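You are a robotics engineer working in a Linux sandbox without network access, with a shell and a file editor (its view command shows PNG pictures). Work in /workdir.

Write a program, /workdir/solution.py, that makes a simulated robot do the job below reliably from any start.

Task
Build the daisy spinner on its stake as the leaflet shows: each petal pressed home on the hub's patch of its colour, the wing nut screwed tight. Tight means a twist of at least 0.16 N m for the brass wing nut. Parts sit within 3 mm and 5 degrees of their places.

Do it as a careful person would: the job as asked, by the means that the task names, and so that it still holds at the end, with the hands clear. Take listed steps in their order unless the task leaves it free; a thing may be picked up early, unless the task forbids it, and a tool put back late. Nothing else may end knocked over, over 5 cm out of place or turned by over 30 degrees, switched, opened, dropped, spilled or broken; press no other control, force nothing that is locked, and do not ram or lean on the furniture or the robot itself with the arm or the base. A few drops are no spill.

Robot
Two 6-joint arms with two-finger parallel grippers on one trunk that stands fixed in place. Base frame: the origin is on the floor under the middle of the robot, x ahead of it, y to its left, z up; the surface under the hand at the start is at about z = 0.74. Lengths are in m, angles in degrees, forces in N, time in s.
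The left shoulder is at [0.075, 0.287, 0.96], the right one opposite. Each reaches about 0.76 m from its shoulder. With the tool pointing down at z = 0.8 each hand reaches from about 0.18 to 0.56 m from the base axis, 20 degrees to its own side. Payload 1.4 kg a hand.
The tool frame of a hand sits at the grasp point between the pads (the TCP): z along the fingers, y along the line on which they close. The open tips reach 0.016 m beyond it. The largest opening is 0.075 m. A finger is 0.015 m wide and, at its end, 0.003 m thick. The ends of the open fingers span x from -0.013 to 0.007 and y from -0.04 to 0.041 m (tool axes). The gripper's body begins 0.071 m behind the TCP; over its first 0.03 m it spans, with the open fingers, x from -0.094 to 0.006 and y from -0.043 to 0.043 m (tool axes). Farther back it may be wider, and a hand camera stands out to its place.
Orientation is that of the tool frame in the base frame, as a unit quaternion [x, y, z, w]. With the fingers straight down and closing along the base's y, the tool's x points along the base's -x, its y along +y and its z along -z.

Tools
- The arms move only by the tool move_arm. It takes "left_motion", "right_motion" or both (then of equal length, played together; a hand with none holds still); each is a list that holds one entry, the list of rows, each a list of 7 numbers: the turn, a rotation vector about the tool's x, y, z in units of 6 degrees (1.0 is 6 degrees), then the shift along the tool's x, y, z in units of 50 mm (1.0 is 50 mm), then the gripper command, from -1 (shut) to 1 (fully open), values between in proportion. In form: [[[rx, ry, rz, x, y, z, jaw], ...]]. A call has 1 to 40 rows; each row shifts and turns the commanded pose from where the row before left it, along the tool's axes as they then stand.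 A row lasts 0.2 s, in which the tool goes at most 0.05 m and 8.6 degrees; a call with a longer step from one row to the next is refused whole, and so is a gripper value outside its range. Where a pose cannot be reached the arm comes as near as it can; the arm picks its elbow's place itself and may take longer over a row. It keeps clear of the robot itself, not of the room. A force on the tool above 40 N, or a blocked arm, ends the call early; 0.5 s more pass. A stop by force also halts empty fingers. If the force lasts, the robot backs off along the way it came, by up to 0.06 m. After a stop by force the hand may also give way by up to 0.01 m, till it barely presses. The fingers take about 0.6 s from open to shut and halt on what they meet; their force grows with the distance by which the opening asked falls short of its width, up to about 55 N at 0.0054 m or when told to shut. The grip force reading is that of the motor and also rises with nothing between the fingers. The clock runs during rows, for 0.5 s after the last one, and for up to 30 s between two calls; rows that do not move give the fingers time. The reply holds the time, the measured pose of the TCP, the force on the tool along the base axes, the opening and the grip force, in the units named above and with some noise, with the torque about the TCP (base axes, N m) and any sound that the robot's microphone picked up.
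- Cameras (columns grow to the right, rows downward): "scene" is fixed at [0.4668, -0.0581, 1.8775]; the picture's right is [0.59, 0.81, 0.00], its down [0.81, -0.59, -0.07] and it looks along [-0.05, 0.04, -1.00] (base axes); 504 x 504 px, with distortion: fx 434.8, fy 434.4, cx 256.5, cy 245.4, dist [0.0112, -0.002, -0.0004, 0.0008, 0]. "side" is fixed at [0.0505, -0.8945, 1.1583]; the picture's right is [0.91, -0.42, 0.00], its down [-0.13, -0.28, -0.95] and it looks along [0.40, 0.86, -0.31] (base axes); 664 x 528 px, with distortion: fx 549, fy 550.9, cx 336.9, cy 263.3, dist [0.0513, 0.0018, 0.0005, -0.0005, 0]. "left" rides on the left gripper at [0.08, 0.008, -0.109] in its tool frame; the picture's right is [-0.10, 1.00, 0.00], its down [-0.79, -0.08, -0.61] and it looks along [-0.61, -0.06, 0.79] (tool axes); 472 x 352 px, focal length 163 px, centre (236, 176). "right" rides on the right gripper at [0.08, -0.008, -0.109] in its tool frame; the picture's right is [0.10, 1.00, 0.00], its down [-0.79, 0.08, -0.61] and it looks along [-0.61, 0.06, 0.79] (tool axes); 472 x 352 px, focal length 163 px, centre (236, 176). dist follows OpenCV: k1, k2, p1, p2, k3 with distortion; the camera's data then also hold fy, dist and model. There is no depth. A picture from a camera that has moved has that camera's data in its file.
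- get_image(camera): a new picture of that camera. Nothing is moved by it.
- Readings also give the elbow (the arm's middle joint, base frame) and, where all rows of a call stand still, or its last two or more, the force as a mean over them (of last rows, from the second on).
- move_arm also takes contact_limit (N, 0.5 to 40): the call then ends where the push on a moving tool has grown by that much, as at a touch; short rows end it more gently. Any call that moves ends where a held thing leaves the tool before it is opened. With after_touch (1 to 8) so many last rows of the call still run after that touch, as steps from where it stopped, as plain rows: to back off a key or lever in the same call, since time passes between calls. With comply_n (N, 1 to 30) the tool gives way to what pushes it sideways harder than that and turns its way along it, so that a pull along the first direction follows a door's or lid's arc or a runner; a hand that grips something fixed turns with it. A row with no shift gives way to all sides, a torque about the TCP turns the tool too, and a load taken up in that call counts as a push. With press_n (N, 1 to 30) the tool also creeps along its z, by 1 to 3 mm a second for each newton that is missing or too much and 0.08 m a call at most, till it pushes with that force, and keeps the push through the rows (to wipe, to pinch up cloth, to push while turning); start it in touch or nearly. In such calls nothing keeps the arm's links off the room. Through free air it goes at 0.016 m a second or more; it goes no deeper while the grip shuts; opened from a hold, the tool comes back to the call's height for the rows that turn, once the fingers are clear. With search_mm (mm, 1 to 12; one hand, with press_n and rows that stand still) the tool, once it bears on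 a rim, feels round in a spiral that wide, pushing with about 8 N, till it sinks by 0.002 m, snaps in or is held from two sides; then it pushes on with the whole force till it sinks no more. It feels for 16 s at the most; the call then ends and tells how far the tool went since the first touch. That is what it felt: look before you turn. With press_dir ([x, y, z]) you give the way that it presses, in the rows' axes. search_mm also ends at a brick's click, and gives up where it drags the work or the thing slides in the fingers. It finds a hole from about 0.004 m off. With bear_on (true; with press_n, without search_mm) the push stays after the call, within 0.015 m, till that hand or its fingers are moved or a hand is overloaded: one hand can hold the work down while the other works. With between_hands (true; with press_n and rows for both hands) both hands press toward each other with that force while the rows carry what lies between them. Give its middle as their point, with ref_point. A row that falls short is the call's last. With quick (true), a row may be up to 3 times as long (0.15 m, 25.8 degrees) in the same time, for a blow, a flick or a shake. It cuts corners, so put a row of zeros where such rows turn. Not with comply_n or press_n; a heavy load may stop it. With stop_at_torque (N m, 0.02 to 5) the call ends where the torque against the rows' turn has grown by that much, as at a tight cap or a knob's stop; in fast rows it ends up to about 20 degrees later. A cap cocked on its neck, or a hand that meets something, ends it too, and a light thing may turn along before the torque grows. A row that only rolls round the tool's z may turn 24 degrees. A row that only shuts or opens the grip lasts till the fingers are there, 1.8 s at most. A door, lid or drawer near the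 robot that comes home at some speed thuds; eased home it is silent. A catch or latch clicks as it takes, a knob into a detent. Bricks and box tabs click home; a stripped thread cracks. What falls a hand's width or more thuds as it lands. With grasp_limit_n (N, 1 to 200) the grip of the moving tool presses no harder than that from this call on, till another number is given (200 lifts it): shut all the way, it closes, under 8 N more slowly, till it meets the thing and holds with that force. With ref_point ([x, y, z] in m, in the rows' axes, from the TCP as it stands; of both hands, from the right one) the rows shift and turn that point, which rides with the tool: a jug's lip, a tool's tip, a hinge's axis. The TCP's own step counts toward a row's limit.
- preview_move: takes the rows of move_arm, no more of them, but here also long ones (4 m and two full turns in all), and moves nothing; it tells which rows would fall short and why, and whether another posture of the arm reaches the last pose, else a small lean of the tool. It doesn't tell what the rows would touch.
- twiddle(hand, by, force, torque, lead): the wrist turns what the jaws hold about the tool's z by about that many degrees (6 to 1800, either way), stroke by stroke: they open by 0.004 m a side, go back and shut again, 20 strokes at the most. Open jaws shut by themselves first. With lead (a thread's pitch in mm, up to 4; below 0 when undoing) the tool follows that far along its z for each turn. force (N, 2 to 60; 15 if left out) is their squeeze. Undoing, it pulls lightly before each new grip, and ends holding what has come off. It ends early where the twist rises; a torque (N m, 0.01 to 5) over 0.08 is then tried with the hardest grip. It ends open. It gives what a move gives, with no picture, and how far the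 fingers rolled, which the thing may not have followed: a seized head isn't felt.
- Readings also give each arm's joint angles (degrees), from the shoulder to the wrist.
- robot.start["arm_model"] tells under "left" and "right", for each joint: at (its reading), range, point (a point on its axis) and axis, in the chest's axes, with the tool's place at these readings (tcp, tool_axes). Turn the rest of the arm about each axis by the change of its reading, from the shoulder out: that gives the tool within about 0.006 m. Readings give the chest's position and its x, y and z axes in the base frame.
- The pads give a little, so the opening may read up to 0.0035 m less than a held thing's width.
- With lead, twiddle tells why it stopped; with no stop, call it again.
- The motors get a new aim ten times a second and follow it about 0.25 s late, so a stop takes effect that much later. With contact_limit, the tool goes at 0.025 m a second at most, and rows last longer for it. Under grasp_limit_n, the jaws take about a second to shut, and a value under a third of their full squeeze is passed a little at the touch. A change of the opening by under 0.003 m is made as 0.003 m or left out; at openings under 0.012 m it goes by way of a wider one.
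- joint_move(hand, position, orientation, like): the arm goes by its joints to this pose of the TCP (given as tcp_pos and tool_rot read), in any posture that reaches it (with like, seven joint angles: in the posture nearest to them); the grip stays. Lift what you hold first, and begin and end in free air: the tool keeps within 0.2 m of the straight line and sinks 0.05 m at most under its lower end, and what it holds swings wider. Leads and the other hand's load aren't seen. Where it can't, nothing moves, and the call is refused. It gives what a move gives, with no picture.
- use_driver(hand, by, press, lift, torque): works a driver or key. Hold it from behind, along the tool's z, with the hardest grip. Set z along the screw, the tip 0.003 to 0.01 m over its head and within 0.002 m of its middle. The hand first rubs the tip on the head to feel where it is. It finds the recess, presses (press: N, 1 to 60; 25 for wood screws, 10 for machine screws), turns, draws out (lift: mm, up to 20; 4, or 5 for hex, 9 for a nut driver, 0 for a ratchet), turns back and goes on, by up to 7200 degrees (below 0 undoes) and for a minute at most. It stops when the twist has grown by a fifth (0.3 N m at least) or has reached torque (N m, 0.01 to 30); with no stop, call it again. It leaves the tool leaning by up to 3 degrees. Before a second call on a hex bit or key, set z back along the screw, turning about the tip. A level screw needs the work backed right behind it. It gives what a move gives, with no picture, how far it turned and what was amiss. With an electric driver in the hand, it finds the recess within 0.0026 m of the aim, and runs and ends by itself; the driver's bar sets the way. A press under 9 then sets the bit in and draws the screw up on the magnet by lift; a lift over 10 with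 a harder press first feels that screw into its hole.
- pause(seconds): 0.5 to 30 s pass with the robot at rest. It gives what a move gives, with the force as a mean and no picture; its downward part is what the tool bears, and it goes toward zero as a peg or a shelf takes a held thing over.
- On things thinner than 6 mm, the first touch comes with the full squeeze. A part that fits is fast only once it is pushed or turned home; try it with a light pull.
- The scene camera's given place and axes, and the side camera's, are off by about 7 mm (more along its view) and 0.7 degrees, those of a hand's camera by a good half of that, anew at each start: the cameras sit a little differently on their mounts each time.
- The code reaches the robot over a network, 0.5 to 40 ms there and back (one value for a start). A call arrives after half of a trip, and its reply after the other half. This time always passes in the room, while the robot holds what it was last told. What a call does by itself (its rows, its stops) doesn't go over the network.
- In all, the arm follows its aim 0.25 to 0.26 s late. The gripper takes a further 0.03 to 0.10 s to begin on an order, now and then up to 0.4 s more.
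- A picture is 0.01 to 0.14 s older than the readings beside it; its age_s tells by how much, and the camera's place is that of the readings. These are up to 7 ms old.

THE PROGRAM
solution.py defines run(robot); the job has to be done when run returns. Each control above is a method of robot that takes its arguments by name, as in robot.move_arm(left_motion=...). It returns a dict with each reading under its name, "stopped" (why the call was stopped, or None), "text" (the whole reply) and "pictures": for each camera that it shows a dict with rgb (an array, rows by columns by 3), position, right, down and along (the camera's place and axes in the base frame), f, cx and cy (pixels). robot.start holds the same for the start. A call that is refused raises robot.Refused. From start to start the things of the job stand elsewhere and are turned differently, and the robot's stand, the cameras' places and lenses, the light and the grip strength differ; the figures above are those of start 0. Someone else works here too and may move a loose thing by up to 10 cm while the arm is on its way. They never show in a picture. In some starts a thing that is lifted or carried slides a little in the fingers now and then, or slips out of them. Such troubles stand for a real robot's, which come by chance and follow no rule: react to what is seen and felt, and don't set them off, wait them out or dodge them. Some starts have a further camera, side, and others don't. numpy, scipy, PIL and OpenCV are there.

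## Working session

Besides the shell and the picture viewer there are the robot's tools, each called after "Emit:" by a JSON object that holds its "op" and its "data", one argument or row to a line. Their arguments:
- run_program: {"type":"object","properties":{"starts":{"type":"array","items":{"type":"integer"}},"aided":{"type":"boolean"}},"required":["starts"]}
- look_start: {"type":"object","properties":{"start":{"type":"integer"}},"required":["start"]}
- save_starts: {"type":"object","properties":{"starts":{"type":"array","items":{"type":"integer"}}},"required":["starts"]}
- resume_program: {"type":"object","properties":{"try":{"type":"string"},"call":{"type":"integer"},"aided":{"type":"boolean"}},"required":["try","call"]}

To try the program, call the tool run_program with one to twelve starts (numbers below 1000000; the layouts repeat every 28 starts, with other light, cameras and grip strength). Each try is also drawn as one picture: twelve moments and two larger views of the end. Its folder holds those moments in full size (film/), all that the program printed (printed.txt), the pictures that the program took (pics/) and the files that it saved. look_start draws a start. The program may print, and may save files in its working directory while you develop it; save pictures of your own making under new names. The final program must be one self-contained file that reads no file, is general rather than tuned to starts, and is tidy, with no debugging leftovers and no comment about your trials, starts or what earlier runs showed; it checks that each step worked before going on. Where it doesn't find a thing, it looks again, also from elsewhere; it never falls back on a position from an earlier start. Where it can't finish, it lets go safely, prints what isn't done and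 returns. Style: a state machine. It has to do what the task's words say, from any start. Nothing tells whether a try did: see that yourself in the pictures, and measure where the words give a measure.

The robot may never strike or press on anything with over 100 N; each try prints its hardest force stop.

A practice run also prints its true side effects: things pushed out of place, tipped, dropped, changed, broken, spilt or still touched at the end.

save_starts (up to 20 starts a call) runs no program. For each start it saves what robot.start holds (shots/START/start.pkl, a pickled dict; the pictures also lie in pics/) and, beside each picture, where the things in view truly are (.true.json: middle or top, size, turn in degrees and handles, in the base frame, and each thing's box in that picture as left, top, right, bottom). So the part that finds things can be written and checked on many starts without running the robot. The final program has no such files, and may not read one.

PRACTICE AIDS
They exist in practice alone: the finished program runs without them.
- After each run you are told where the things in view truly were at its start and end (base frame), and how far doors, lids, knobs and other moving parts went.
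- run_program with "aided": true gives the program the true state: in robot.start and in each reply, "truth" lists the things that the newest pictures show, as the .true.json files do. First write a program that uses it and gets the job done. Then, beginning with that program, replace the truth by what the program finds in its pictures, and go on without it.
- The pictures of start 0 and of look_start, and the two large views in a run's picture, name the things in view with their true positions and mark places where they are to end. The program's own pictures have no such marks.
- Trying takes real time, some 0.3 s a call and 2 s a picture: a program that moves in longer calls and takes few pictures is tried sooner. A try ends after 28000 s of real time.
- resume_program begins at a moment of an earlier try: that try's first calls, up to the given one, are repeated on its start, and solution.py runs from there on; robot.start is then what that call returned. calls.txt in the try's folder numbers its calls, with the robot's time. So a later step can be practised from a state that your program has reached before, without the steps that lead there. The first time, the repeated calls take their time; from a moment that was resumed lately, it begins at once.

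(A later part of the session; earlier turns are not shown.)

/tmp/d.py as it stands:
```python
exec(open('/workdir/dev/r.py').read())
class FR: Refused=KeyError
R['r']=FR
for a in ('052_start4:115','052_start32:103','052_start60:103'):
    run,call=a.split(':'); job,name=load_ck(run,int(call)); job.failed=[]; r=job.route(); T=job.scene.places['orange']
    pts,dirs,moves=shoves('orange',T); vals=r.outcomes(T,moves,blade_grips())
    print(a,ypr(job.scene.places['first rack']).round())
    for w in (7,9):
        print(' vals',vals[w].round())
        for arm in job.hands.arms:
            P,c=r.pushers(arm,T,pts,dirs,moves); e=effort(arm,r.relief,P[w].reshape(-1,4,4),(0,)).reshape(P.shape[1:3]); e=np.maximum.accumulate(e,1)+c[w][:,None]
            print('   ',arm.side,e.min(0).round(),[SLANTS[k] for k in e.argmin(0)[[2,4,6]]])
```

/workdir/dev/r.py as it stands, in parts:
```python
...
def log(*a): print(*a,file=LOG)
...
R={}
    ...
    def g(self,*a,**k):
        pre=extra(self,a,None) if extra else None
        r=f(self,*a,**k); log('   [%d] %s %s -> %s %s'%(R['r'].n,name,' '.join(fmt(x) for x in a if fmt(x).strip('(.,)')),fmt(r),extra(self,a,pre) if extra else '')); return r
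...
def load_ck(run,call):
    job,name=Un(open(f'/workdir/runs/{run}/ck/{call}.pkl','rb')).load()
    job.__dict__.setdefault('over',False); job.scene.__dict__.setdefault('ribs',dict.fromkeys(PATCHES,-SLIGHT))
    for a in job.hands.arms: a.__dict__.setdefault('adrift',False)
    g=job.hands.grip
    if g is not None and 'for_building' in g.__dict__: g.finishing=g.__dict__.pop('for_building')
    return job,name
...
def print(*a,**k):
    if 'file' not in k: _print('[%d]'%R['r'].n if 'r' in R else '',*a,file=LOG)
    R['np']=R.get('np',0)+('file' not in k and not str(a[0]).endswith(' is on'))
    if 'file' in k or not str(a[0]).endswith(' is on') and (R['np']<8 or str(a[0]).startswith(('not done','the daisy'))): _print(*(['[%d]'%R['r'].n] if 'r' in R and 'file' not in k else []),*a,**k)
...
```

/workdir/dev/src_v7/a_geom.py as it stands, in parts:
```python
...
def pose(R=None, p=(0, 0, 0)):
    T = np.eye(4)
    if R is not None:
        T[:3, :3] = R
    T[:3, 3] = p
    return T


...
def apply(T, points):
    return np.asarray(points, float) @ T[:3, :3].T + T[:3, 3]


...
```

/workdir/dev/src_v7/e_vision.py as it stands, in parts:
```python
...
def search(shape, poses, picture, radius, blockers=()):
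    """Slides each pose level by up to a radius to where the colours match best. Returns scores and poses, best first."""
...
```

View /workdir/view/a.png

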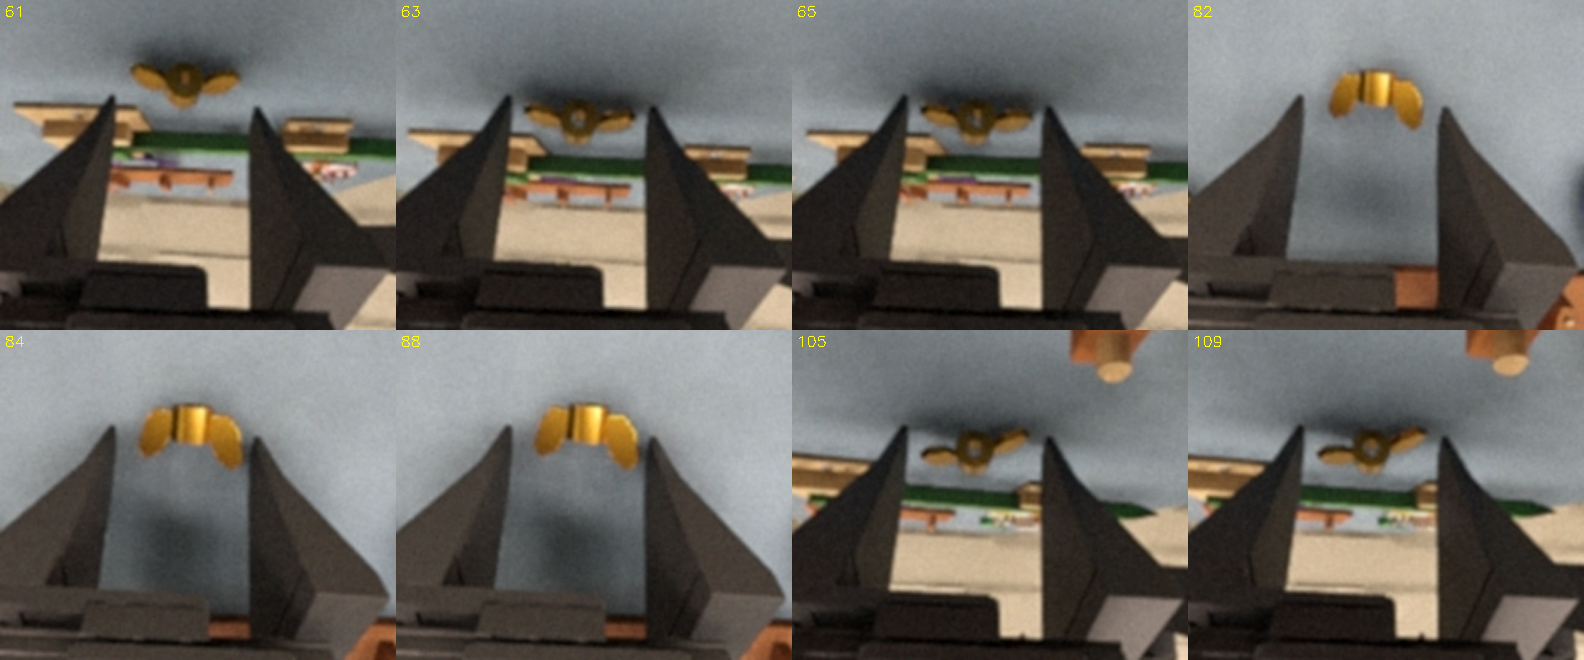

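```bash
cd /workdir; cat > dev/nuts.py <<'E'
"""outcomes of the grips on the nut"""
import glob,re,sys,numpy as np,collections
exec(open('/workdir/dev/r.py').read())
class FR: Refused=KeyError
R['r']=FR
rows=[]
for f in sorted(sum((glob.glob(f'/workdir/runs/{p}_*/log.txt') for p in sys.argv[1:]),[])):
    run=f.split('/')[3]; blocks=open(f).read().split('\n== ')
    for k,b in enumerate(blocks):
        h=b.split('\n')[0].split()
        if len(h)>4 and h[3]=='take' and h[4]=='nut':
            try: job,_=load_ck(run,int(h[0])); arm,g,st=job.plan
            except Exception as e: continue
            if not hasattr(g,'opening') or job.scene.places['nut'][2,2]>0.7: continue
            T=job.scene.places['nut']; tool=st@g.pose
            out='lost' if 'left the tool' in b else 'down' if 'get down' in b else 'missed' if 'missed' in b else 'other' if 'take:' in b else 'ok'
            nxt=blocks[k+1] if k+1<len(blocks) else ''
            if out=='ok' and ('left the tool' in nxt or 'slipped' in nxt): out='lost later'
            w=re.search(r'grip 0 \d+ -> None w([\d.]+)',b); dm=re.findall(r'down miss \[(.*?)\] F\[(.*?)\]',b)
            zt=math.degrees(math.atan2(g.pose[2,2],-g.pose[1,2]*np.sign(T[2,1])))
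            rows.append((round(g.opening*1000),round(zt),round(g.pose[2,0],1),out,run[:3]+run[9:],h[0],'roll %.0f'%math.degrees(math.asin(T[2,0])),w and w.group(1),dm and (dm[-1][0].split()[2],dm[-1][1].split()[2]),(apply(g.pose,TIP*Z)*1000).round().tolist()))
for r in sorted(rows): print(*r)
E
python3 dev/nuts.py 04? 050 051 052 060 | cut -c1-110
```

```text
28 -90 -0.6 ok 05019 80 roll -0 45.0 ('4.', '4.') [0.0, 0.0, 6.0]
28 -90 -0.2 ok 04215 82 roll -1 45.0 ('6.3', '4.') [0.0, 0.0, 5.0]
28 -90 -0.2 ok 04415 83 roll -0 44.0 ('5.2', '3.') [0.0, 0.0, 5.0]
28 -90 -0.2 ok 04515 83 roll 1 45.0 ('5.6', '4.') [0.0, 0.0, 5.0]
28 -90 -0.2 ok 05243 107 roll -0 44.9 ('4.', '2.') [0.0, 0.0, 5.0]
28 -90 0.0 down 05270 82 roll 2 None ('4.4', '0.') [2.0, 0.0, 5.0]
28 -90 0.0 lost 04214 82 roll -1 None ('3.', '4.') [2.0, 0.0, 5.0]
28 -90 0.0 lost 04410 125 roll 1 44.9 ('3.7', '3.') [2.0, 0.0, 5.0]
28 -90 0.0 lost later 05142 82 roll 3 45.0 ('4.7', '1.') [2.0, 0.0, 5.0]
28 -90 0.0 ok 0441 129 roll 1 45.0 ('3.3', '4.') [2.0, 0.0, 5.0]
28 -90 0.0 ok 04414 82 roll 0 45.0 ('6.7', '1.') [2.0, 0.0, 5.0]
28 -90 0.0 ok 05114 82 roll 0 44.8 ('5.4', '3.') [2.0, 0.0, 5.0]
28 -90 0.0 ok 05214 95 roll 17 44.1 ('5.3', '5.') [2.0, 0.0, 5.0]
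28 -90 0.0 ok 06098 82 roll 2 44.8 ('4.', '5.') [2.0, 0.0, 5.0]
28 -90 0.2 ok 04510 104 roll 0 43.8 ('3.6', '3.') [2.0, 0.0, 5.0]
38 0 0.0 ok 06092 811 roll 12 44.0 ('5.', '4.') [-1.0, -5.0, 9.0]
58 -50 0.6 lost 05023 739 roll 15 43.8 ('5.6', '8.') [-0.0, -2.0, 13.0]
58 -50 0.6 lost 05142 142 roll 16 25.6 ('4.3', '4.') [-0.0, -2.0, 13.0]
58 -50 0.6 lost 06088 806 roll -1 43.7 ('4.3', '6.') [-0.0, -2.0, 13.0]
58 -50 0.6 ok 060102 272 roll 12 44.2 ('6.', '4.') [-0.0, -2.0, 13.0]
58 -40 0.8 down 060102 121 roll 13 None ('9.4', '9.') [-0.0, -3.0, 13.0]
58 -40 0.8 down 060102 77 roll 15 None ('8.9', '9.') [-0.0, -3.0, 13.0]
58 -40 0.8 down 060102 973 roll 11 None ('6.3', '13.') [-0.0, -3.0, 13.0]
58 -40 0.8 lost 060102 228 roll 13 43.9 ('3.8', '4.') [-0.0, -3.0, 13.0]
58 -40 0.8 ok 06092 117 roll -15 14.0 ('6.7', '6.') [-0.0, -3.0, 13.0]
58 -40 0.8 other 05142 164 roll -14 None ('4.1', '4.') [-0.0, -3.0, 13.0]
58 -30 -0.9 down 06088 847 roll 4 None ('7.1', '1.') [-0.0, -5.0, 15.0]
58 -30 -0.9 lost 060102 948 roll 14 41.3 ('5.8', '6.') [-0.0, -5.0, 15.0]
58 -30 0.9 down 060102 163 roll 12 None ('9.1', '6.') [-0.0, -4.0, 14.0]
58 -30 0.9 down 06088 825 roll 4 None ('8.3', '7.') [-0.0, -4.0, 14.0]
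58 -30 0.9 ok 04410 150 roll 15 43.8 ('3.9', '4.') [-0.0, -4.0, 14.0]
58 -30 0.9 ok 06088 870 roll 3 44.1 ('4.2', '5.') [-0.0, -4.0, 14.0]
58 -20 -0.9 lost 0429 611 roll -18 28.1 ('4.5', '4.') [-0.0, -5.0, 16.0]
58 -20 -0.9 lost 060102 142 roll 16 43.7 ('7.', '6.') [-0.0, -5.0, 16.0]
58 -20 -0.9 lost 060102 98 roll 16 43.4 ('6.5', '10.') [-0.0, -5.0, 16.0]
58 -20 -0.9 ok 06092 788 roll -12 14.8 ('1.3', '7.') [-0.0, -5.0, 16.0]
58 -20 0.9 ok 05023 762 roll 15 44.0 ('4.8', '11.') [-0.0, -5.0, 14.0]
58 -10 -1.0 ok 060102 994 roll 12 44.2 ('4.8', '13.') [-0.0, -6.0, 17.0]
58 -10 -1.0 ok 06086 658 roll 0 44.9 ('3.5', '6.') [-0.0, -6.0, 17.0]
58 10 -1.0 ok 0451 646 roll -14 44.3 ('6.8', '2.') [-0.0, -6.0, 19.0]
58 10 -1.0 ok 05016 613 roll 15 44.1 ('7.3', '5.') [-0.0, -6.0, 19.0]
58 10 1.0 ok 0452 661 roll 13 44.0 ('6.7', '8.') [-0.0, -6.0, 17.0]
58 10 1.0 ok 05027 767 roll -16 43.8 ('4.4', '4.') [-0.0, -6.0, 17.0]
58 10 1.0 ok 06086 681 roll -10 44.1 ('7.8', '9.') [-0.0, -6.0, 17.0]
58 20 -0.9 lost 060102 205 roll 11 42.4 ('6.2', '12.') [-0.0, -5.0, 20.0]
58 20 0.9 lost 060102 184 roll 15 44.2 ('3.7', '5.') [-0.0, -5.0, 18.0]
58 20 0.9 ok 05025 585 roll 11 44.0 ('5.', '4.') [-0.0, -5.0, 18.0]
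58 30 -0.9 ok 05023 785 roll 13 44.0 ('6.2', '4.') [-0.0, -4.0, 20.0]
58 40 -0.8 lost 04214 102 roll -17 44.1 ('3.7', '3.') [-0.0, -3.0, 21.0]
58 40 -0.8 lost 05142 114 roll -14 28.1 ('4.8', '2.') [-0.0, -3.0, 21.0]
58 40 -0.8 lost 060102 249 roll 14 41.9 ('5.', '7.') [-0.0, -3.0, 21.0]
58 40 -0.8 lost later 05142 182 roll 15 43.8 ('6.9', '5.') [-0.0, -3.0, 21.0]
58 40 -0.8 ok 04214 123 roll -16 44.1 ('2.8', '2.') [-0.0, -3.0, 21.0]
58 40 -0.8 ok 05270 105 roll 2 44.9 ('4.6', '2.') [-0.0, -3.0, 21.0]
70 -90 0.0 ok 0420 78 roll 0 13.9 ('3.6', '5.') [0.0, -1.0, 4.0]
```

```bash
cd /workdir; cat > dev/nuts.py <<'E'
"""outcomes of the tip-to-tip grips on a lying nut"""
exec(open('/workdir/dev/r.py').read())
import re
class FR: Refused=KeyError
R['r']=FR
rows=[]
for f in sorted(sum((glob.glob(f'/workdir/runs/{p}_*/log.txt') for p in sys.argv[1:]),[])):
    run=f.split('/')[3]; blocks=open(f).read().split('\n== ')
    for k,b in enumerate(blocks[:-1]):
        h=b.split('\n')[0].split()
        if len(h)>4 and h[3]=='take' and h[4]=='nut':
            nxt=blocks[k+1]
            try: job,_=load_ck(run,int(nxt.split()[0])); arm,g,st=job.plan
            except Exception as e: continue
            S=re.findall(r'sight nut .* -> \[(.*?)\]',b)
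            if not hasattr(g,'opening') or g.opening<0.05 or not S: continue
            s=[float(v) for v in S[-1].split()]
            if abs(s[2])<45: continue
            out='lost' if 'left the tool' in b else 'down' if 'get down' in b else 'missed' if 'missed' in b else 'other' if 'take:' in b else 'ok'
            if out=='ok' and ('left the tool' in nxt or 'slipped' in nxt): out='lost later'
            w=re.search(r'grip 0 \d+ -> None w([\d.]+)',b); dm=re.findall(r'down miss \[(.*?)\] F\[(.*?)\]',b)
            lean=math.degrees(math.atan2(g.pose[2,2],abs(g.pose[1,2])))
            ch=re.search(r'check_hold.* plan \[(.*?)\]',b)
            rows.append((round(lean),'wide side to %s'%('foot' if g.pose[2,0]>0 else 'tips'),out,run[:3]+'_'+run[9:],h[0],'roll %.0f'%s[1],w and w.group(1),dm and dm[-1][0].split()[2]+'/'+dm[-1][1].split()[2],ch and ' '.join(ch.group(1).split())))
for r in sorted(rows): print(*r)
E
python3 dev/nuts.py 04? 050 051 052 060 | cut -c1-120
```

```text
-50 wide side to foot lost 042_9 611 roll 17 28.1 4.5/4. None
-50 wide side to foot lost 051_42 114 roll 11 28.1 4.8/2. None
-50 wide side to foot lost 060_102 249 roll -18 41.9 5./7. None
-50 wide side to foot lost later 050_23 713 roll 0 43.8 3.4/5. 3.5 0.3 -1.3 -0.3 0.3 -1.
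-50 wide side to foot ok 045_12 776 roll -0 44.8 3.5/2. -0.3 -4.2 -8.1 0.8 0.4 0.5
-50 wide side to foot ok 060_93 691 roll -0 44.8 4.4/1. -0.2 1.8 2.8 -0.8 -0.4 -0.2
-50 wide side to foot other 060_88 785 roll 0 None 4.7/2. None
-40 wide side to foot lost 051_42 142 roll -16 25.6 4.3/4. None
-40 wide side to foot lost 060_102 205 roll -16 42.4 6.2/12. None
-40 wide side to foot lost 060_102 56 roll -0 45.0 5.9/8. None
-40 wide side to foot lost 060_102 948 roll -16 41.3 5.8/6. None
-40 wide side to foot lost 060_102 98 roll -16 43.4 6.5/10. None
-40 wide side to foot lost 060_92 94 roll 16 26.4 5.7/1. None
-40 wide side to foot ok 042_18 56 roll 0 44.9 3.9/6. 1.5 -0.5 -0.6 -0.1 -0. 0.6
-40 wide side to foot ok 042_7 602 roll 17 44.1 3.5/6. -2.1 -9.1 -12.8 2.5 -0.5 0.2
-40 wide side to foot ok 044_24 58 roll -0 44.7 6.7/7. 1.8 -3.4 0.7 1.7 -1.2 -2.
-40 wide side to foot ok 050_22 587 roll -0 44.8 3.6/17. 0.3 0.4 -0.2 -0. 0.5 -0.9
-40 wide side to foot ok 050_24 58 roll -0 44.4 6.9/8. 3.5 -1.9 0.1 1.3 -1.1 -1.4
-40 wide side to foot ok 051_32 121 roll -0 45.0 4.4/4. 0.9 -2.9 -2.2 0.7 -0.3 -1.6
-40 wide side to foot ok 060_116 773 roll 0 45.0 3.5/3. 0.7 -0.5 -0.1 0. 0.8 -0.
-30 wide side to foot down 060_88 847 roll -14 None 7.1/1. None
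-30 wide side to foot lost 044_10 125 roll -1 44.9 3.7/3. None
-30 wide side to foot lost 060_102 142 roll -16 43.7 7./6. None
-30 wide side to foot lost 060_88 806 roll 0 43.7 4.3/6. None
-30 wide side to foot ok 044_10 150 roll -16 43.8 3.9/4. -0.8 9.5 13.1 -2.7 -0.4 -3.6
-30 wide side to foot ok 045_10 104 roll -1 43.8 3.6/3. -1.7 9. 11.8 -2.2 -1.2 -2.3
-30 wide side to foot ok 060_102 994 roll -15 44.2 4.8/13. -1.3 7.8 9.1 -1.5 -0.8 0.7
-30 wide side to tips down 060_102 927 roll -10 None 9.1/10. None
-30 wide side to tips down 060_88 825 roll -9 None 8.3/7. None
-30 wide side to tips ok 042_0 688 roll -17 43.9 5.2/4. -3.8 2.2 1.8 -1. -2.2 0.8
-30 wide side to tips ok 042_11 635 roll 3 44.8 5.3/5. 1. -0.4 0. 0.5 -0.7 0.3
-30 wide side to tips ok 042_5 574 roll -13 44.1 5.5/6. -0.1 2.3 1.6 -1. -1.7 -0.5
-30 wide side to tips ok 042_8 770 roll -13 44.0 5.8/4. -2.2 0.4 0.6 -0.4 -2.9 -0.5
-30 wide side to tips ok 045_1 646 roll 13 44.3 6.8/2. -2.7 -1.3 -0.9 0.1 -4. -0.8
-30 wide side to tips ok 045_13 602 roll -13 43.9 7.5/8. -1.4 -3.3 -1.5 1.7 -3.2 0.5
-30 wide side to tips ok 045_2 661 roll -13 44.0 6.7/8. -2.2 0.6 0.4 -0.2 -3.6 0.1
-30 wide side to tips ok 045_3 669 roll -14 44.3 7.1/8. -2.7 -0.7 -0.1 -0.2 -3.3 0.5
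-30 wide side to tips ok 050_16 613 roll -16 44.1 7.3/5. -2. 1.5 1.1 -1. -5.4 0.1
-30 wide side to tips ok 050_19 846 roll -16 44.0 5.1/3. -2. 1.4 0.8 -0.4 -2.1 -2.5
-30 wide side to tips ok 050_23 785 roll -12 44.0 6.2/4. -0.6 0.3 -0.2 0.2 -2.2 -1.2
-30 wide side to tips ok 050_25 585 roll -13 44.0 5./4. -1.1 -0.4 -0.6 0.4 -1.2 -1.4
-30 wide side to tips ok 050_27 767 roll 18 43.8 4.4/4. -0.7 -1.9 -1.1 0.3 -0.1 -1.7
-30 wide side to tips ok 060_86 681 roll 12 44.1 7.8/9. -2.4 -1.9 -1.5 1.1 -4.7 -2.
-30 wide side to tips ok 060_91 570 roll -2 44.8 6.5/4. -0.4 0.5 0.4 -0.3 -1.8 -0.1
-30 wide side to tips ok 060_92 811 roll -13 44.0 5./4. -2.5 -0.5 -0.2 0.5 -3.3 -1.3
-30 wide side to tips ok 060_95 627 roll -2 44.9 6.3/6. 0.1 0.1 0.2 0.3 -1.8 -1.4
-30 wide side to tips ok 060_98 844 roll 11 44.2 5.4/3. -2.9 1.3 0.7 -0.7 -2.7 -0.1
-20 wide side to foot lost 050_23 739 roll -15 43.8 5.6/8. None
-20 wide side to tips down 060_102 121 roll -13 None 9.4/9. None
-20 wide side to tips down 060_102 77 roll -14 None 8.9/9. None
-20 wide side to tips lost 060_92 762 roll 13 43.8 8.2/4. None
-20 wide side to tips ok 042_15 82 roll 0 45.0 6.3/4. 0.1 -1.9 -0.3 0.7 -1.5 -0.9
-20 wide side to tips ok 042_9 586 roll 1 43.9 5.8/6. -2. -3.1 -0.3 1. -2.6 -0.3
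-20 wide side to tips ok 044_15 83 roll 1 44.0 5.2/3. -0.6 -2.2 0. 0.5 -1.1 -0.1
-20 wide side to tips ok 045_15 83 roll -1 45.0 5.6/4. -0.1 -4.7 -0.2 1.6 -1.4 -0.8
-20 wide side to tips ok 045_6 590 roll -1 43.9 6.7/3. -0.4 -0.4 -0.7 0.3 -2.9 0.7
-20 wide side to tips ok 050_17 667 roll 0 44.9 5.5/3. -1.4 -2.1 -0.2 0.8 -1.9 -0.3
-20 wide side to tips ok 050_21 640 roll 2 44.2 5.2/5. -0.3 -1.8 -0.2 0.5 -0.7 0.7
-20 wide side to tips ok 052_43 107 roll 1 44.9 4./2. -0.2 -1.9 -0.1 0.6 -0.9 -0.
-20 wide side to tips ok 052_60 136 roll -2 44.8 5.2/5. -0.4 -1. -0.6 0.4 -1.3 0.5
-20 wide side to tips ok 060_110 759 roll 2 44.0 4.7/4. -0.4 -2.1 -0.1 0.4 -0.3 1.9
-10 wide side to tips down 060_102 973 roll -15 None 6.3/13. None
-10 wide side to tips ok 045_20 627 roll 0 44.8 6.6/4. 0.2 -3.4 0.4 1. -2.7 0.1
-10 wide side to tips ok 060_88 870 roll -13 44.1 4.2/5. -0.7 -4.3 0.3 0.8 -2. 0.
10 wide side to foot ok 045_2 638 roll -15 44.0 5.4/7. -0.7 1.9 0.9 -0.2 -1.3 -1.8
10 wide side to foot ok 050_27 744 roll -1 44.0 2.6/5. -0.1 -3.2 -0.6 0.3 1.3 -0.2
10 wide side to foot ok 060_102 272 roll -11 44.2 6./4. 0.8 4.3 1.1 -0.4 -1.6 -1.1
10 wide side to foot ok 060_86 658 roll -1 44.9 3.5/6. -1. -3.5 -0.9 0.6 0.4 -2.5
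10 wide side to tips ok 045_1 620 roll 0 45.0 3.5/4. -1.1 -0.8 -0.4 0.2 -0.2 1.8
10 wide side to tips ok 050_16 588 roll -0 45.0 3.4/7. 0.5 -1.2 0.1 0.4 -0.2 0.
20 wide side to foot down 060_102 163 roll -14 None 9.1/6. None
20 wide side to foot lost later 051_42 182 roll -6 43.8 6.9/5. 1.2 4.2 -1.7 -2.3 -3.5 -1.7
20 wide side to foot ok 050_25 562 roll -1 44.9 5.2/4. -0.7 -0.1 0.3 -0.2 -1.7 -3.
20 wide side to tips lost 060_102 184 roll -16 44.2 3.7/5. None
20 wide side to tips ok 042_14 123 roll 16 44.1 2.8/2. -1.7 3.9 -3.2 -0.1 0. -0.2
20 wide side to tips ok 044_1 129 roll -0 45.0 3.3/4. -1.5 -2.4 2.8 0.4 -0.5 0.5
30 wide side to tips ok 050_23 762 roll -16 44.0 4.8/11. 0.5 -7.7 10.1 1.4 0.1 -1.7
30 wide side to tips ok 052_14 95 roll -15 44.1 5.3/5. 1.2 -6.8 11.2 1.2 -1. -2.2
40 wide side to tips down 052_70 82 roll 1 None 4.4/0. None
40 wide side to tips lost 042_14 102 roll 16 44.1 3.7/3. None
40 wide side to tips lost 042_14 82 roll -1 None 3./4. None
40 wide side to tips lost 060_102 228 roll -15 43.9 3.8/4. None
40 wide side to tips lost later 051_42 82 roll 1 45.0 4.7/1. -0. -1.2 2.4 0.1 -0.1 -2.2
40 wide side to tips ok 044_14 82 roll 1 45.0 6.7/1. 3.4 2. -4.6 -0.6 -1.1 -1.3
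40 wide side to tips ok 045_13 58 roll 1 44.9 3.6/8. 0.2 -0.8 0.6 0.2 -0.5 1.8
40 wide side to tips ok 050_19 80 roll -0 45.0 4./4. -1.1 -0.8 0.7 0.4 -0.5 -0.1
40 wide side to tips ok 051_14 82 roll 1 44.8 5.4/3. 3.1 0.6 1.1 -0.6 -1.3 -3.7
40 wide side to tips ok 052_70 105 roll 1 44.9 4.6/2. 0.6 -3.6 6.6 0.8 -0.6 -1.8
40 wide side to tips ok 060_98 82 roll 0 44.8 4./5. -0.1 2.3 -5.3 -0. -1.4 0.4
40 wide side to tips other 051_42 164 roll 15 None 4.1/4. None
```

```bash
cd /workdir && wc -l src/*.py && cat src/l_build.py
```

```text
   100 src/a_geom.py
    68 src/b_kin.py
   129 src/c_shape.py
   129 src/d_things.py
   256 src/e_vision.py
   226 src/f_arm.py
   583 src/g_plan.py
   251 src/h_scene.py
   136 src/i_body.py
   121 src/j_spinner.py
   177 src/k_hands.py
   292 src/l_build.py
   333 src/m_job.py
  2801 total
# ---------------------------------------------------- building the spinner

PUSH_RADIUS = 0.035
# A leaning hand drifts ahead as it sinks, so the aims over the pegs lie a little behind (mm along and across the hand).
PEG_TRIES = 2 * [(0.5, 0), (1.2, 0), (0.4, 0.9), (0.4, -0.9), (-0.5, 0)] + [(1.8, 1), (1.8, -1)]
# The twist read at the wrist, friction included, at which the nut is surely tight.
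TIGHT_TWIST = 0.45


class Builder(Hands):
    """What the working hand does at the spinner."""

    def __init__(self, robot, scene, spinner):
        super().__init__(robot, scene)
        self.spinner = spinner
        self.nut_level, self.nut_pitch, self.nut_missed = None, None, 0

    def sight_spinner(self, over, distances):
        """Measures the spinner and the held part from both sides of a pose over it, at the first distance (mm) in reach."""
        pictures = []
        for side in (-1, 1):
            for across in distances:
                if self.arm.reaches(beside(over, 0, side * across), 3):
                    self.go(beside(over, 0, side * across))
                    pictures.append(self.arm.look())
                    self.check_square(pictures[-1])
                    pictures[-1].blockers.append((SHAPES[self.part], inv(self.arm.mount) @ self.held))
                    break
        if not pictures:
            raise Setback('the spinner cannot be looked at')
        self.spinner.track(pictures)

    # hub, centre and nut

    def over_axle(self, R):
        """Brings the held part over the axle, once both have been measured."""
        over = pose(R, self.spinner.axle(AXLE_END + 0.022)) @ inv(self.held)
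        self.sight_spinner(over, SHAPES[self.part].radius / MM + np.array([28, 8]))
        self.go(over)

    def hop(self, R, top, bottom, offset):
        """Aims the held part at the axle from one height and lowers it toward another. Returns the height reached."""
        start = beside(pose(R, self.spinner.axle(top)) @ inv(self.held), *offset)
        if self.held_at()[2, 3] < self.spinner.axle(top)[2] - 0.002:
            self.arm.move(shift(z=self.spinner.axle(top)[2] - self.held_at()[2, 3]) @ self.arm.pose, 0.03, free=False)
        self.arm.settle(start)
        self.arm.move(shift(z=bottom - top) @ start, 0.02, free=False)
        return self.held_at()[2, 3] - self.spinner.axle(0)[2]

    def thread_on(self, R):
        """Slips the hub or the centre down the axle."""
        self.over_axle(R)
        entry = next((offset for offset in 1.8 * TRIES[:9]
                      if self.hop(R, AXLE_END + 0.005, SHOULDER + 0.001, offset) < AXLE_END - 0.0055), None)
        if entry is None or all(self.hop(R, SHOULDER + 0.004, SHOULDER - 0.012, entry + offset) > SHOULDER - 0.005
                                for offset in TRIES[:9]):
            raise Setback(f'the {self.part} did not go down the axle')
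        seat = pose(R, self.spinner.axle(LEVELS[self.part]))
        self.arm.move(beside(shift(z=-0.002) @ seat @ inv(self.held), *entry / 2), 0.03, free=False)
        if self.held_at()[2, 3] > seat[2, 3] + 0.006:
            raise Setback(f'the {self.part} jammed on the axle')
        return seat

    def start_nut(self, R):
        """Sets the nut on the thread, where it sinks lower than when it stands on the axle's end."""
        self.over_axle(R)
        self.nut_level, self.nut_missed = LEVELS['nut'], 0
        top, bottom = AXLE_END + 0.005, LEVELS['nut'] - 0.004
        on_the_end = self.hop(R, top, bottom, (0, 5.5))
        for offset in TRIES:
            if self.hop(R, top, bottom, offset) < on_the_end - 0.003:
                return pose(R, self.spinner.axle(LEVELS['nut']))
        raise Setback('the nut did not find the thread')

    # petals

    def pushing_strokes(self, arm, by):
        """The fingertips' poses along an arc that turns the hub, from the gap between two patches that lies best."""
        hub, sense, options = self.scene.places['hub'], np.sign(by), []
        out, relief = outward(arm, hub[:3, 3]), Relief(self.scene.without(*self.spinner.built))
        for colour, angle in PATCHES.items():
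            pushed = heading(hub[:3, 0]) + angle * DEG
            aslant = pushed + by - out
            reach = (0.0069 if colour in self.spinner.built else 0.0025) + 0.0035 * abs(math.cos(aslant)) + 0.004 * abs(math.sin(aslant))
            first, last = pushed - sense * 30 * DEG, pushed + by - sense * reach / PUSH_RADIUS
            angles = np.linspace(first, last, 3 + int(abs(last - first) / (6 * DEG)))
            farthest = max(abs(wrap(angle - out - math.pi)) for angle in angles)
            for lean in (22, 32, 42):
                poses = np.array([tool_pose(out, lean * DEG, apply(pose(rot(Z * angle), hub[:3, 3]), (PUSH_RADIUS, 0, 0.015 + lean / 22e3)))
                                  for angle in (*angles, last - sense * 7 * DEG)])
                options.append((effort(arm, relief, poses, (0,)).max() + 2 * farthest + lean / 40, poses))
        return min(options, key=lambda option: option[0])

    def look_at_spinner(self):
        """Looks at the spinner from over the side that faces the arm."""
        point = self.spinner.axle(LEVELS['centre'])
        for lean in (22, 32, 42, 12):
            T = pose(leaning(self.arm, point, lean, 0), point + 0.07 * Z - 0.03 * rot(Z * outward(self.arm, point))[:, 0])
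            if self.arm.reaches(T, 4):
                self.go(T)
                return self.spinner.track([self.arm.look()])
        raise Setback(f'the {self.arm.side} arm cannot look at the spinner')

    def turn_hub(self, by):
        arm = self.arm
        cost, poses = self.pushing_strokes(arm, by)
        if not np.isfinite(cost):
            raise Setback(f'the {arm.side} arm cannot turn the hub')
        self.go(shift(z=0.035) @ poses[0])
        arm.settle(shift(z=0.014) @ poses[0], 1.5 * MM)
        arm.move(poses[0], 0.03, free=False)
        if arm.pose[2, 3] > poses[0][2, 3] + 0.004:
            raise Setback('the fingertips did not get down between the patches')
        arm.follow([arm.solve(T) for T in poses[1:-1]], free=False)
        arm.move(poses[-1], 0.03, free=False)
        self.rise()
        self.spinner.put_hub(self.scene.places['hub'] @ turn(Z, by))
        self.spinner.track([arm.look()])

    def seat(self):
        return self.scene.places['hub'] @ mounting(self.part)

    def sight_seat(self):
        """Measures the held petal and the hub. Returns the petal's pose on its patch."""
        picture = self.arm.look()
        self.check_square(picture)
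        self.spinner.track([picture], self.carried(), anew=False)
        return self.seat()

    def seat_petal(self):
        """Brings the held petal's holes down over the pegs of its patch. Returns the pose that it was aimed at."""
        arm = self.arm
        self.sight_spinner(shift(z=HOVER) @ self.seat() @ inv(self.held), (60, 40, 0))
        seat = self.seat()
        self.go(shift(z=HOVER) @ seat @ inv(self.held))
        for offset in PEG_TRIES:
            for _ in range(3):
                aim = seat @ shift(z=0.012) @ inv(self.held)
                arm.move(aim, 0.04)
                seat = self.sight_seat()
                if gap(aim @ self.held, seat @ shift(z=0.012))[0] < 0.002:
                    break
            over = beside(seat @ shift(z=0.011) @ inv(self.held), *offset)
            arm.settle(over)
            snaps = arm.snaps
            arm.move(shift(z=-0.012) @ over, 0.012, free=False)
            if arm.snaps > snaps or (inv(seat) @ self.held_at())[2, 3] < 0.0045:
                return seat
        raise Setback(f'the {self.part} petal did not go over its pegs')

    def press_petal(self, seat, snaps):
        """Lines the petal up with its patch while it is loose on the pegs, and presses it till it snaps home."""
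        arm, held = self.arm, self.held

        def bear(force):
            arm.push([seat @ turn(Y, 2.5 * DEG) @ shift(z=-0.001) @ inv(held)] * 3, -force * Z)

        for _ in range(5):
            bear(1.5)
            askew = twist(inv(self.sight_seat()) @ self.held_at())[2]
            if arm.snaps > snaps or abs(askew) < 1.2 * DEG:
                break
            seat = seat @ turn(Z, -0.8 * askew)
        for force in (7, 14, 21, 28):
            if arm.snaps == snaps:
                bear(force)
        arm.push([seat @ inv(held)] * 2, -1.5 * Z)

    # the nut on its thread

    def at_nut(self, yaw, pitch):
        """The tool's pose with the pads' middle on the nut's wings."""
        ahead = 0.015 * math.tan(pitch - 25 * DEG) * rot(Z * yaw)[:, 0]
        return tool_pose(yaw, pitch, self.spinner.axle(self.nut_level + 0.004) + ahead)

    def yaw_ranges(self, arm):
        """For each pitch of the hand, the widest range of yaws through which it can turn the nut."""
        yaws = outward(arm, self.spinner.axle(0)) + np.radians(np.arange(-120, 121, 4))
        relief, ranges = Relief(self.scene.without('nut', 'stake', 'centre')), {}
        for pitch in np.radians([14, 20, 26, 32, 38, 44]):
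            poses = np.array([self.at_nut(yaw, pitch) for yaw in yaws])
            runs = ndimage.label(arm.reaches(poses, 2.5) & (relief.lack(poses, (0.06,), (FAIR,))[:, 0] < 0))[0]
            if runs.any():
                widest = yaws[runs == np.bincount(runs[runs > 0]).argmax()]
                ranges[pitch] = widest.min(), widest.max()
        return ranges

    def wings(self):
        return heading(self.scene.places['nut'][:3, 0])

    def see_nut(self, anew=False):
        """Measures the centre and the turn of the nut on top of it."""
        picture, shape = self.arm.look(), SHAPES['nut']
        self.spinner.track([picture], [(shape, self.scene.places['nut'])], anew)
        options = []
        for yaw in (0, 30, -30, 60, -60, 90):
            T = pose(rot(Z * (self.wings() + yaw * DEG)), self.spinner.axle(self.nut_level))
            T = fit(shape, T, [picture], leeway(1, 12, 1.5, 1.5), (5, 4, *FINE))[0]
            options.append((likeness(shape, T, picture)[0], T))
            if options[-1][0] > WELL_SEEN:
                break
        score, T = max(options, key=lambda option: option[0])
        self.nut_missed = self.nut_missed + 1 if score < 0.3 else 0
        if self.nut_missed:
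            raise Setback('the nut was not seen on the axle')
        self.scene.places['nut'] = pose(rot(Z * heading(T[:3, 0])), self.spinner.axle(self.nut_level))
        return score

    def around_nut(self, yaw, pitch):
        """Brings the open fingers around the nut."""
        arm = self.arm
        if self.nut_pitch == pitch:
            now = yaw + wrap(heading(-arm.pose[:3, 0]) - outward(arm, arm.pose[:3, 3])) - wrap(yaw - outward(arm, arm.pose[:3, 3]))
            arm.follow([arm.solve(self.at_nut(step, pitch)) for step in np.linspace(now, yaw, 2 + int(abs(yaw - now) / (8 * DEG)))[1:]])
        else:
            self.leave_nut()
            arm.opening = 0.06
            self.go(shift(z=0.035) @ self.at_nut(yaw, pitch))
            self.see_nut(anew=True)
            arm.move(self.at_nut(yaw, pitch), 0.04)
            self.nut_pitch = pitch
        self.see_nut()

    def leave_nut(self):
        if self.nut_pitch is not None:
            self.nut_pitch = None
            self.arm.grip(0.06)
            self.rise(0.04)

    def twist_nut(self, yaws, pitch, **options):
        """Turns the gripping hand through some yaws, bearing lightly toward the stake's place in its cradle."""
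        home = np.clip((self.scene.places['cradle'][:3, 3] - self.spinner.axle(0)) * (1, 1, 0), -0.001, 0.001)
        way = [self.arm.solve(shift(*home - 0.0015 * Z) @ self.at_nut(yaw, pitch)) for yaw in yaws]
        self.arm.follow(way, free=False, **options)

    def release_nut(self, start):
        """Opens the fingers and notes how far the hand has turned since it gripped. Returns that angle."""
        turned = (start - heading(-self.arm.pose[:3, 0]) + 0.5) % (2 * math.pi) - 0.5
        self.scene.places['nut'] = self.scene.places['nut'] @ turn(Z, -turned)
        self.nut_level = max(NUT_HOME, self.nut_level - THREAD_PITCH * turned / (2 * math.pi))
        self.arm.grip(0.06)
        return turned

    def run_nut(self, pitch, low, high):
        """One clockwise stroke, with the nut held by its body or by its wings' tips. Returns whether it met resistance."""
        def start():
            by_body = high - max(0, (high - self.wings() + 12 * DEG) % math.pi - 24 * DEG)
            by_tips = high - (high - self.wings() + 88 * DEG) % math.pi
            return max(by_body, by_tips - 10 * DEG) if by_body > by_tips - 10 * DEG else by_tips

        self.around_nut(start(), pitch)
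        yaw = start()
        if abs(wrap(heading(-self.arm.pose[:3, 0]) - yaw)) > 15 * DEG:
            self.around_nut(yaw, pitch)
        self.arm.settle(self.at_nut(yaw, pitch), 1.5 * MM)
        self.arm.grip(0, 25)
        resisted = False
        try:
            self.twist_nut(np.linspace(yaw, low, 2 + int((yaw - low) / (6 * DEG)))[1:], pitch, stop_at_torque=0.12)
        except Setback:
            resisted = True
        self.release_nut(yaw)
        return resisted

    def tightening_grips(self):
        """Costs, arms, pitches and yaws for grips that lie aslant on the wings, ahead of them in the sense of the thread."""
        options = []
        for arm in self.arms:
            for pitch, (low, high) in self.yaw_ranges(arm).items():
                for yaw in np.arange(low + 6 * DEG, high + 1e-6, 2 * DEG):
                    ahead = (self.wings() - yaw) % math.pi
                    cost = abs(ahead / DEG - 58) + 0.3 * max(0, 30 - (yaw - low) / DEG) + 0.1 * pitch / DEG + 6 * (arm is not self.arm)
                    if 30 * DEG < ahead < 88 * DEG:
                        options.append((cost, arm, pitch, yaw, low))
        return options

    def tighten_nut(self, pitch, yaw, low):
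        """Squeezes the wings and turns on in small steps. Returns the greatest twist that the nut bore."""
        arm, wings = self.arm, self.wings()
        self.around_nut(yaw, pitch)
        yaw = max(low, yaw + np.clip(wrap(2 * (self.wings() - wings)) / 2, -15 * DEG, 4 * DEG))
        arm.settle(self.at_nut(yaw, pitch), 1.5 * MM)
        at_ease = arm.moment[2]
        arm.grip(0, 30 if (self.wings() - yaw) % math.pi < 66 * DEG else 50)
        twists = [arm.moment[2] - at_ease]
        for step in np.arange(yaw - 3 * DEG, max(low - 2 * DEG, yaw - 37 * DEG), -3 * DEG):
            if twists[-1] > TIGHT_TWIST:
                break
            self.twist_nut([step] * 2, pitch)
            twists.append(arm.moment[2] - at_ease)
        self.release_nut(yaw)
        return max(twists)
```

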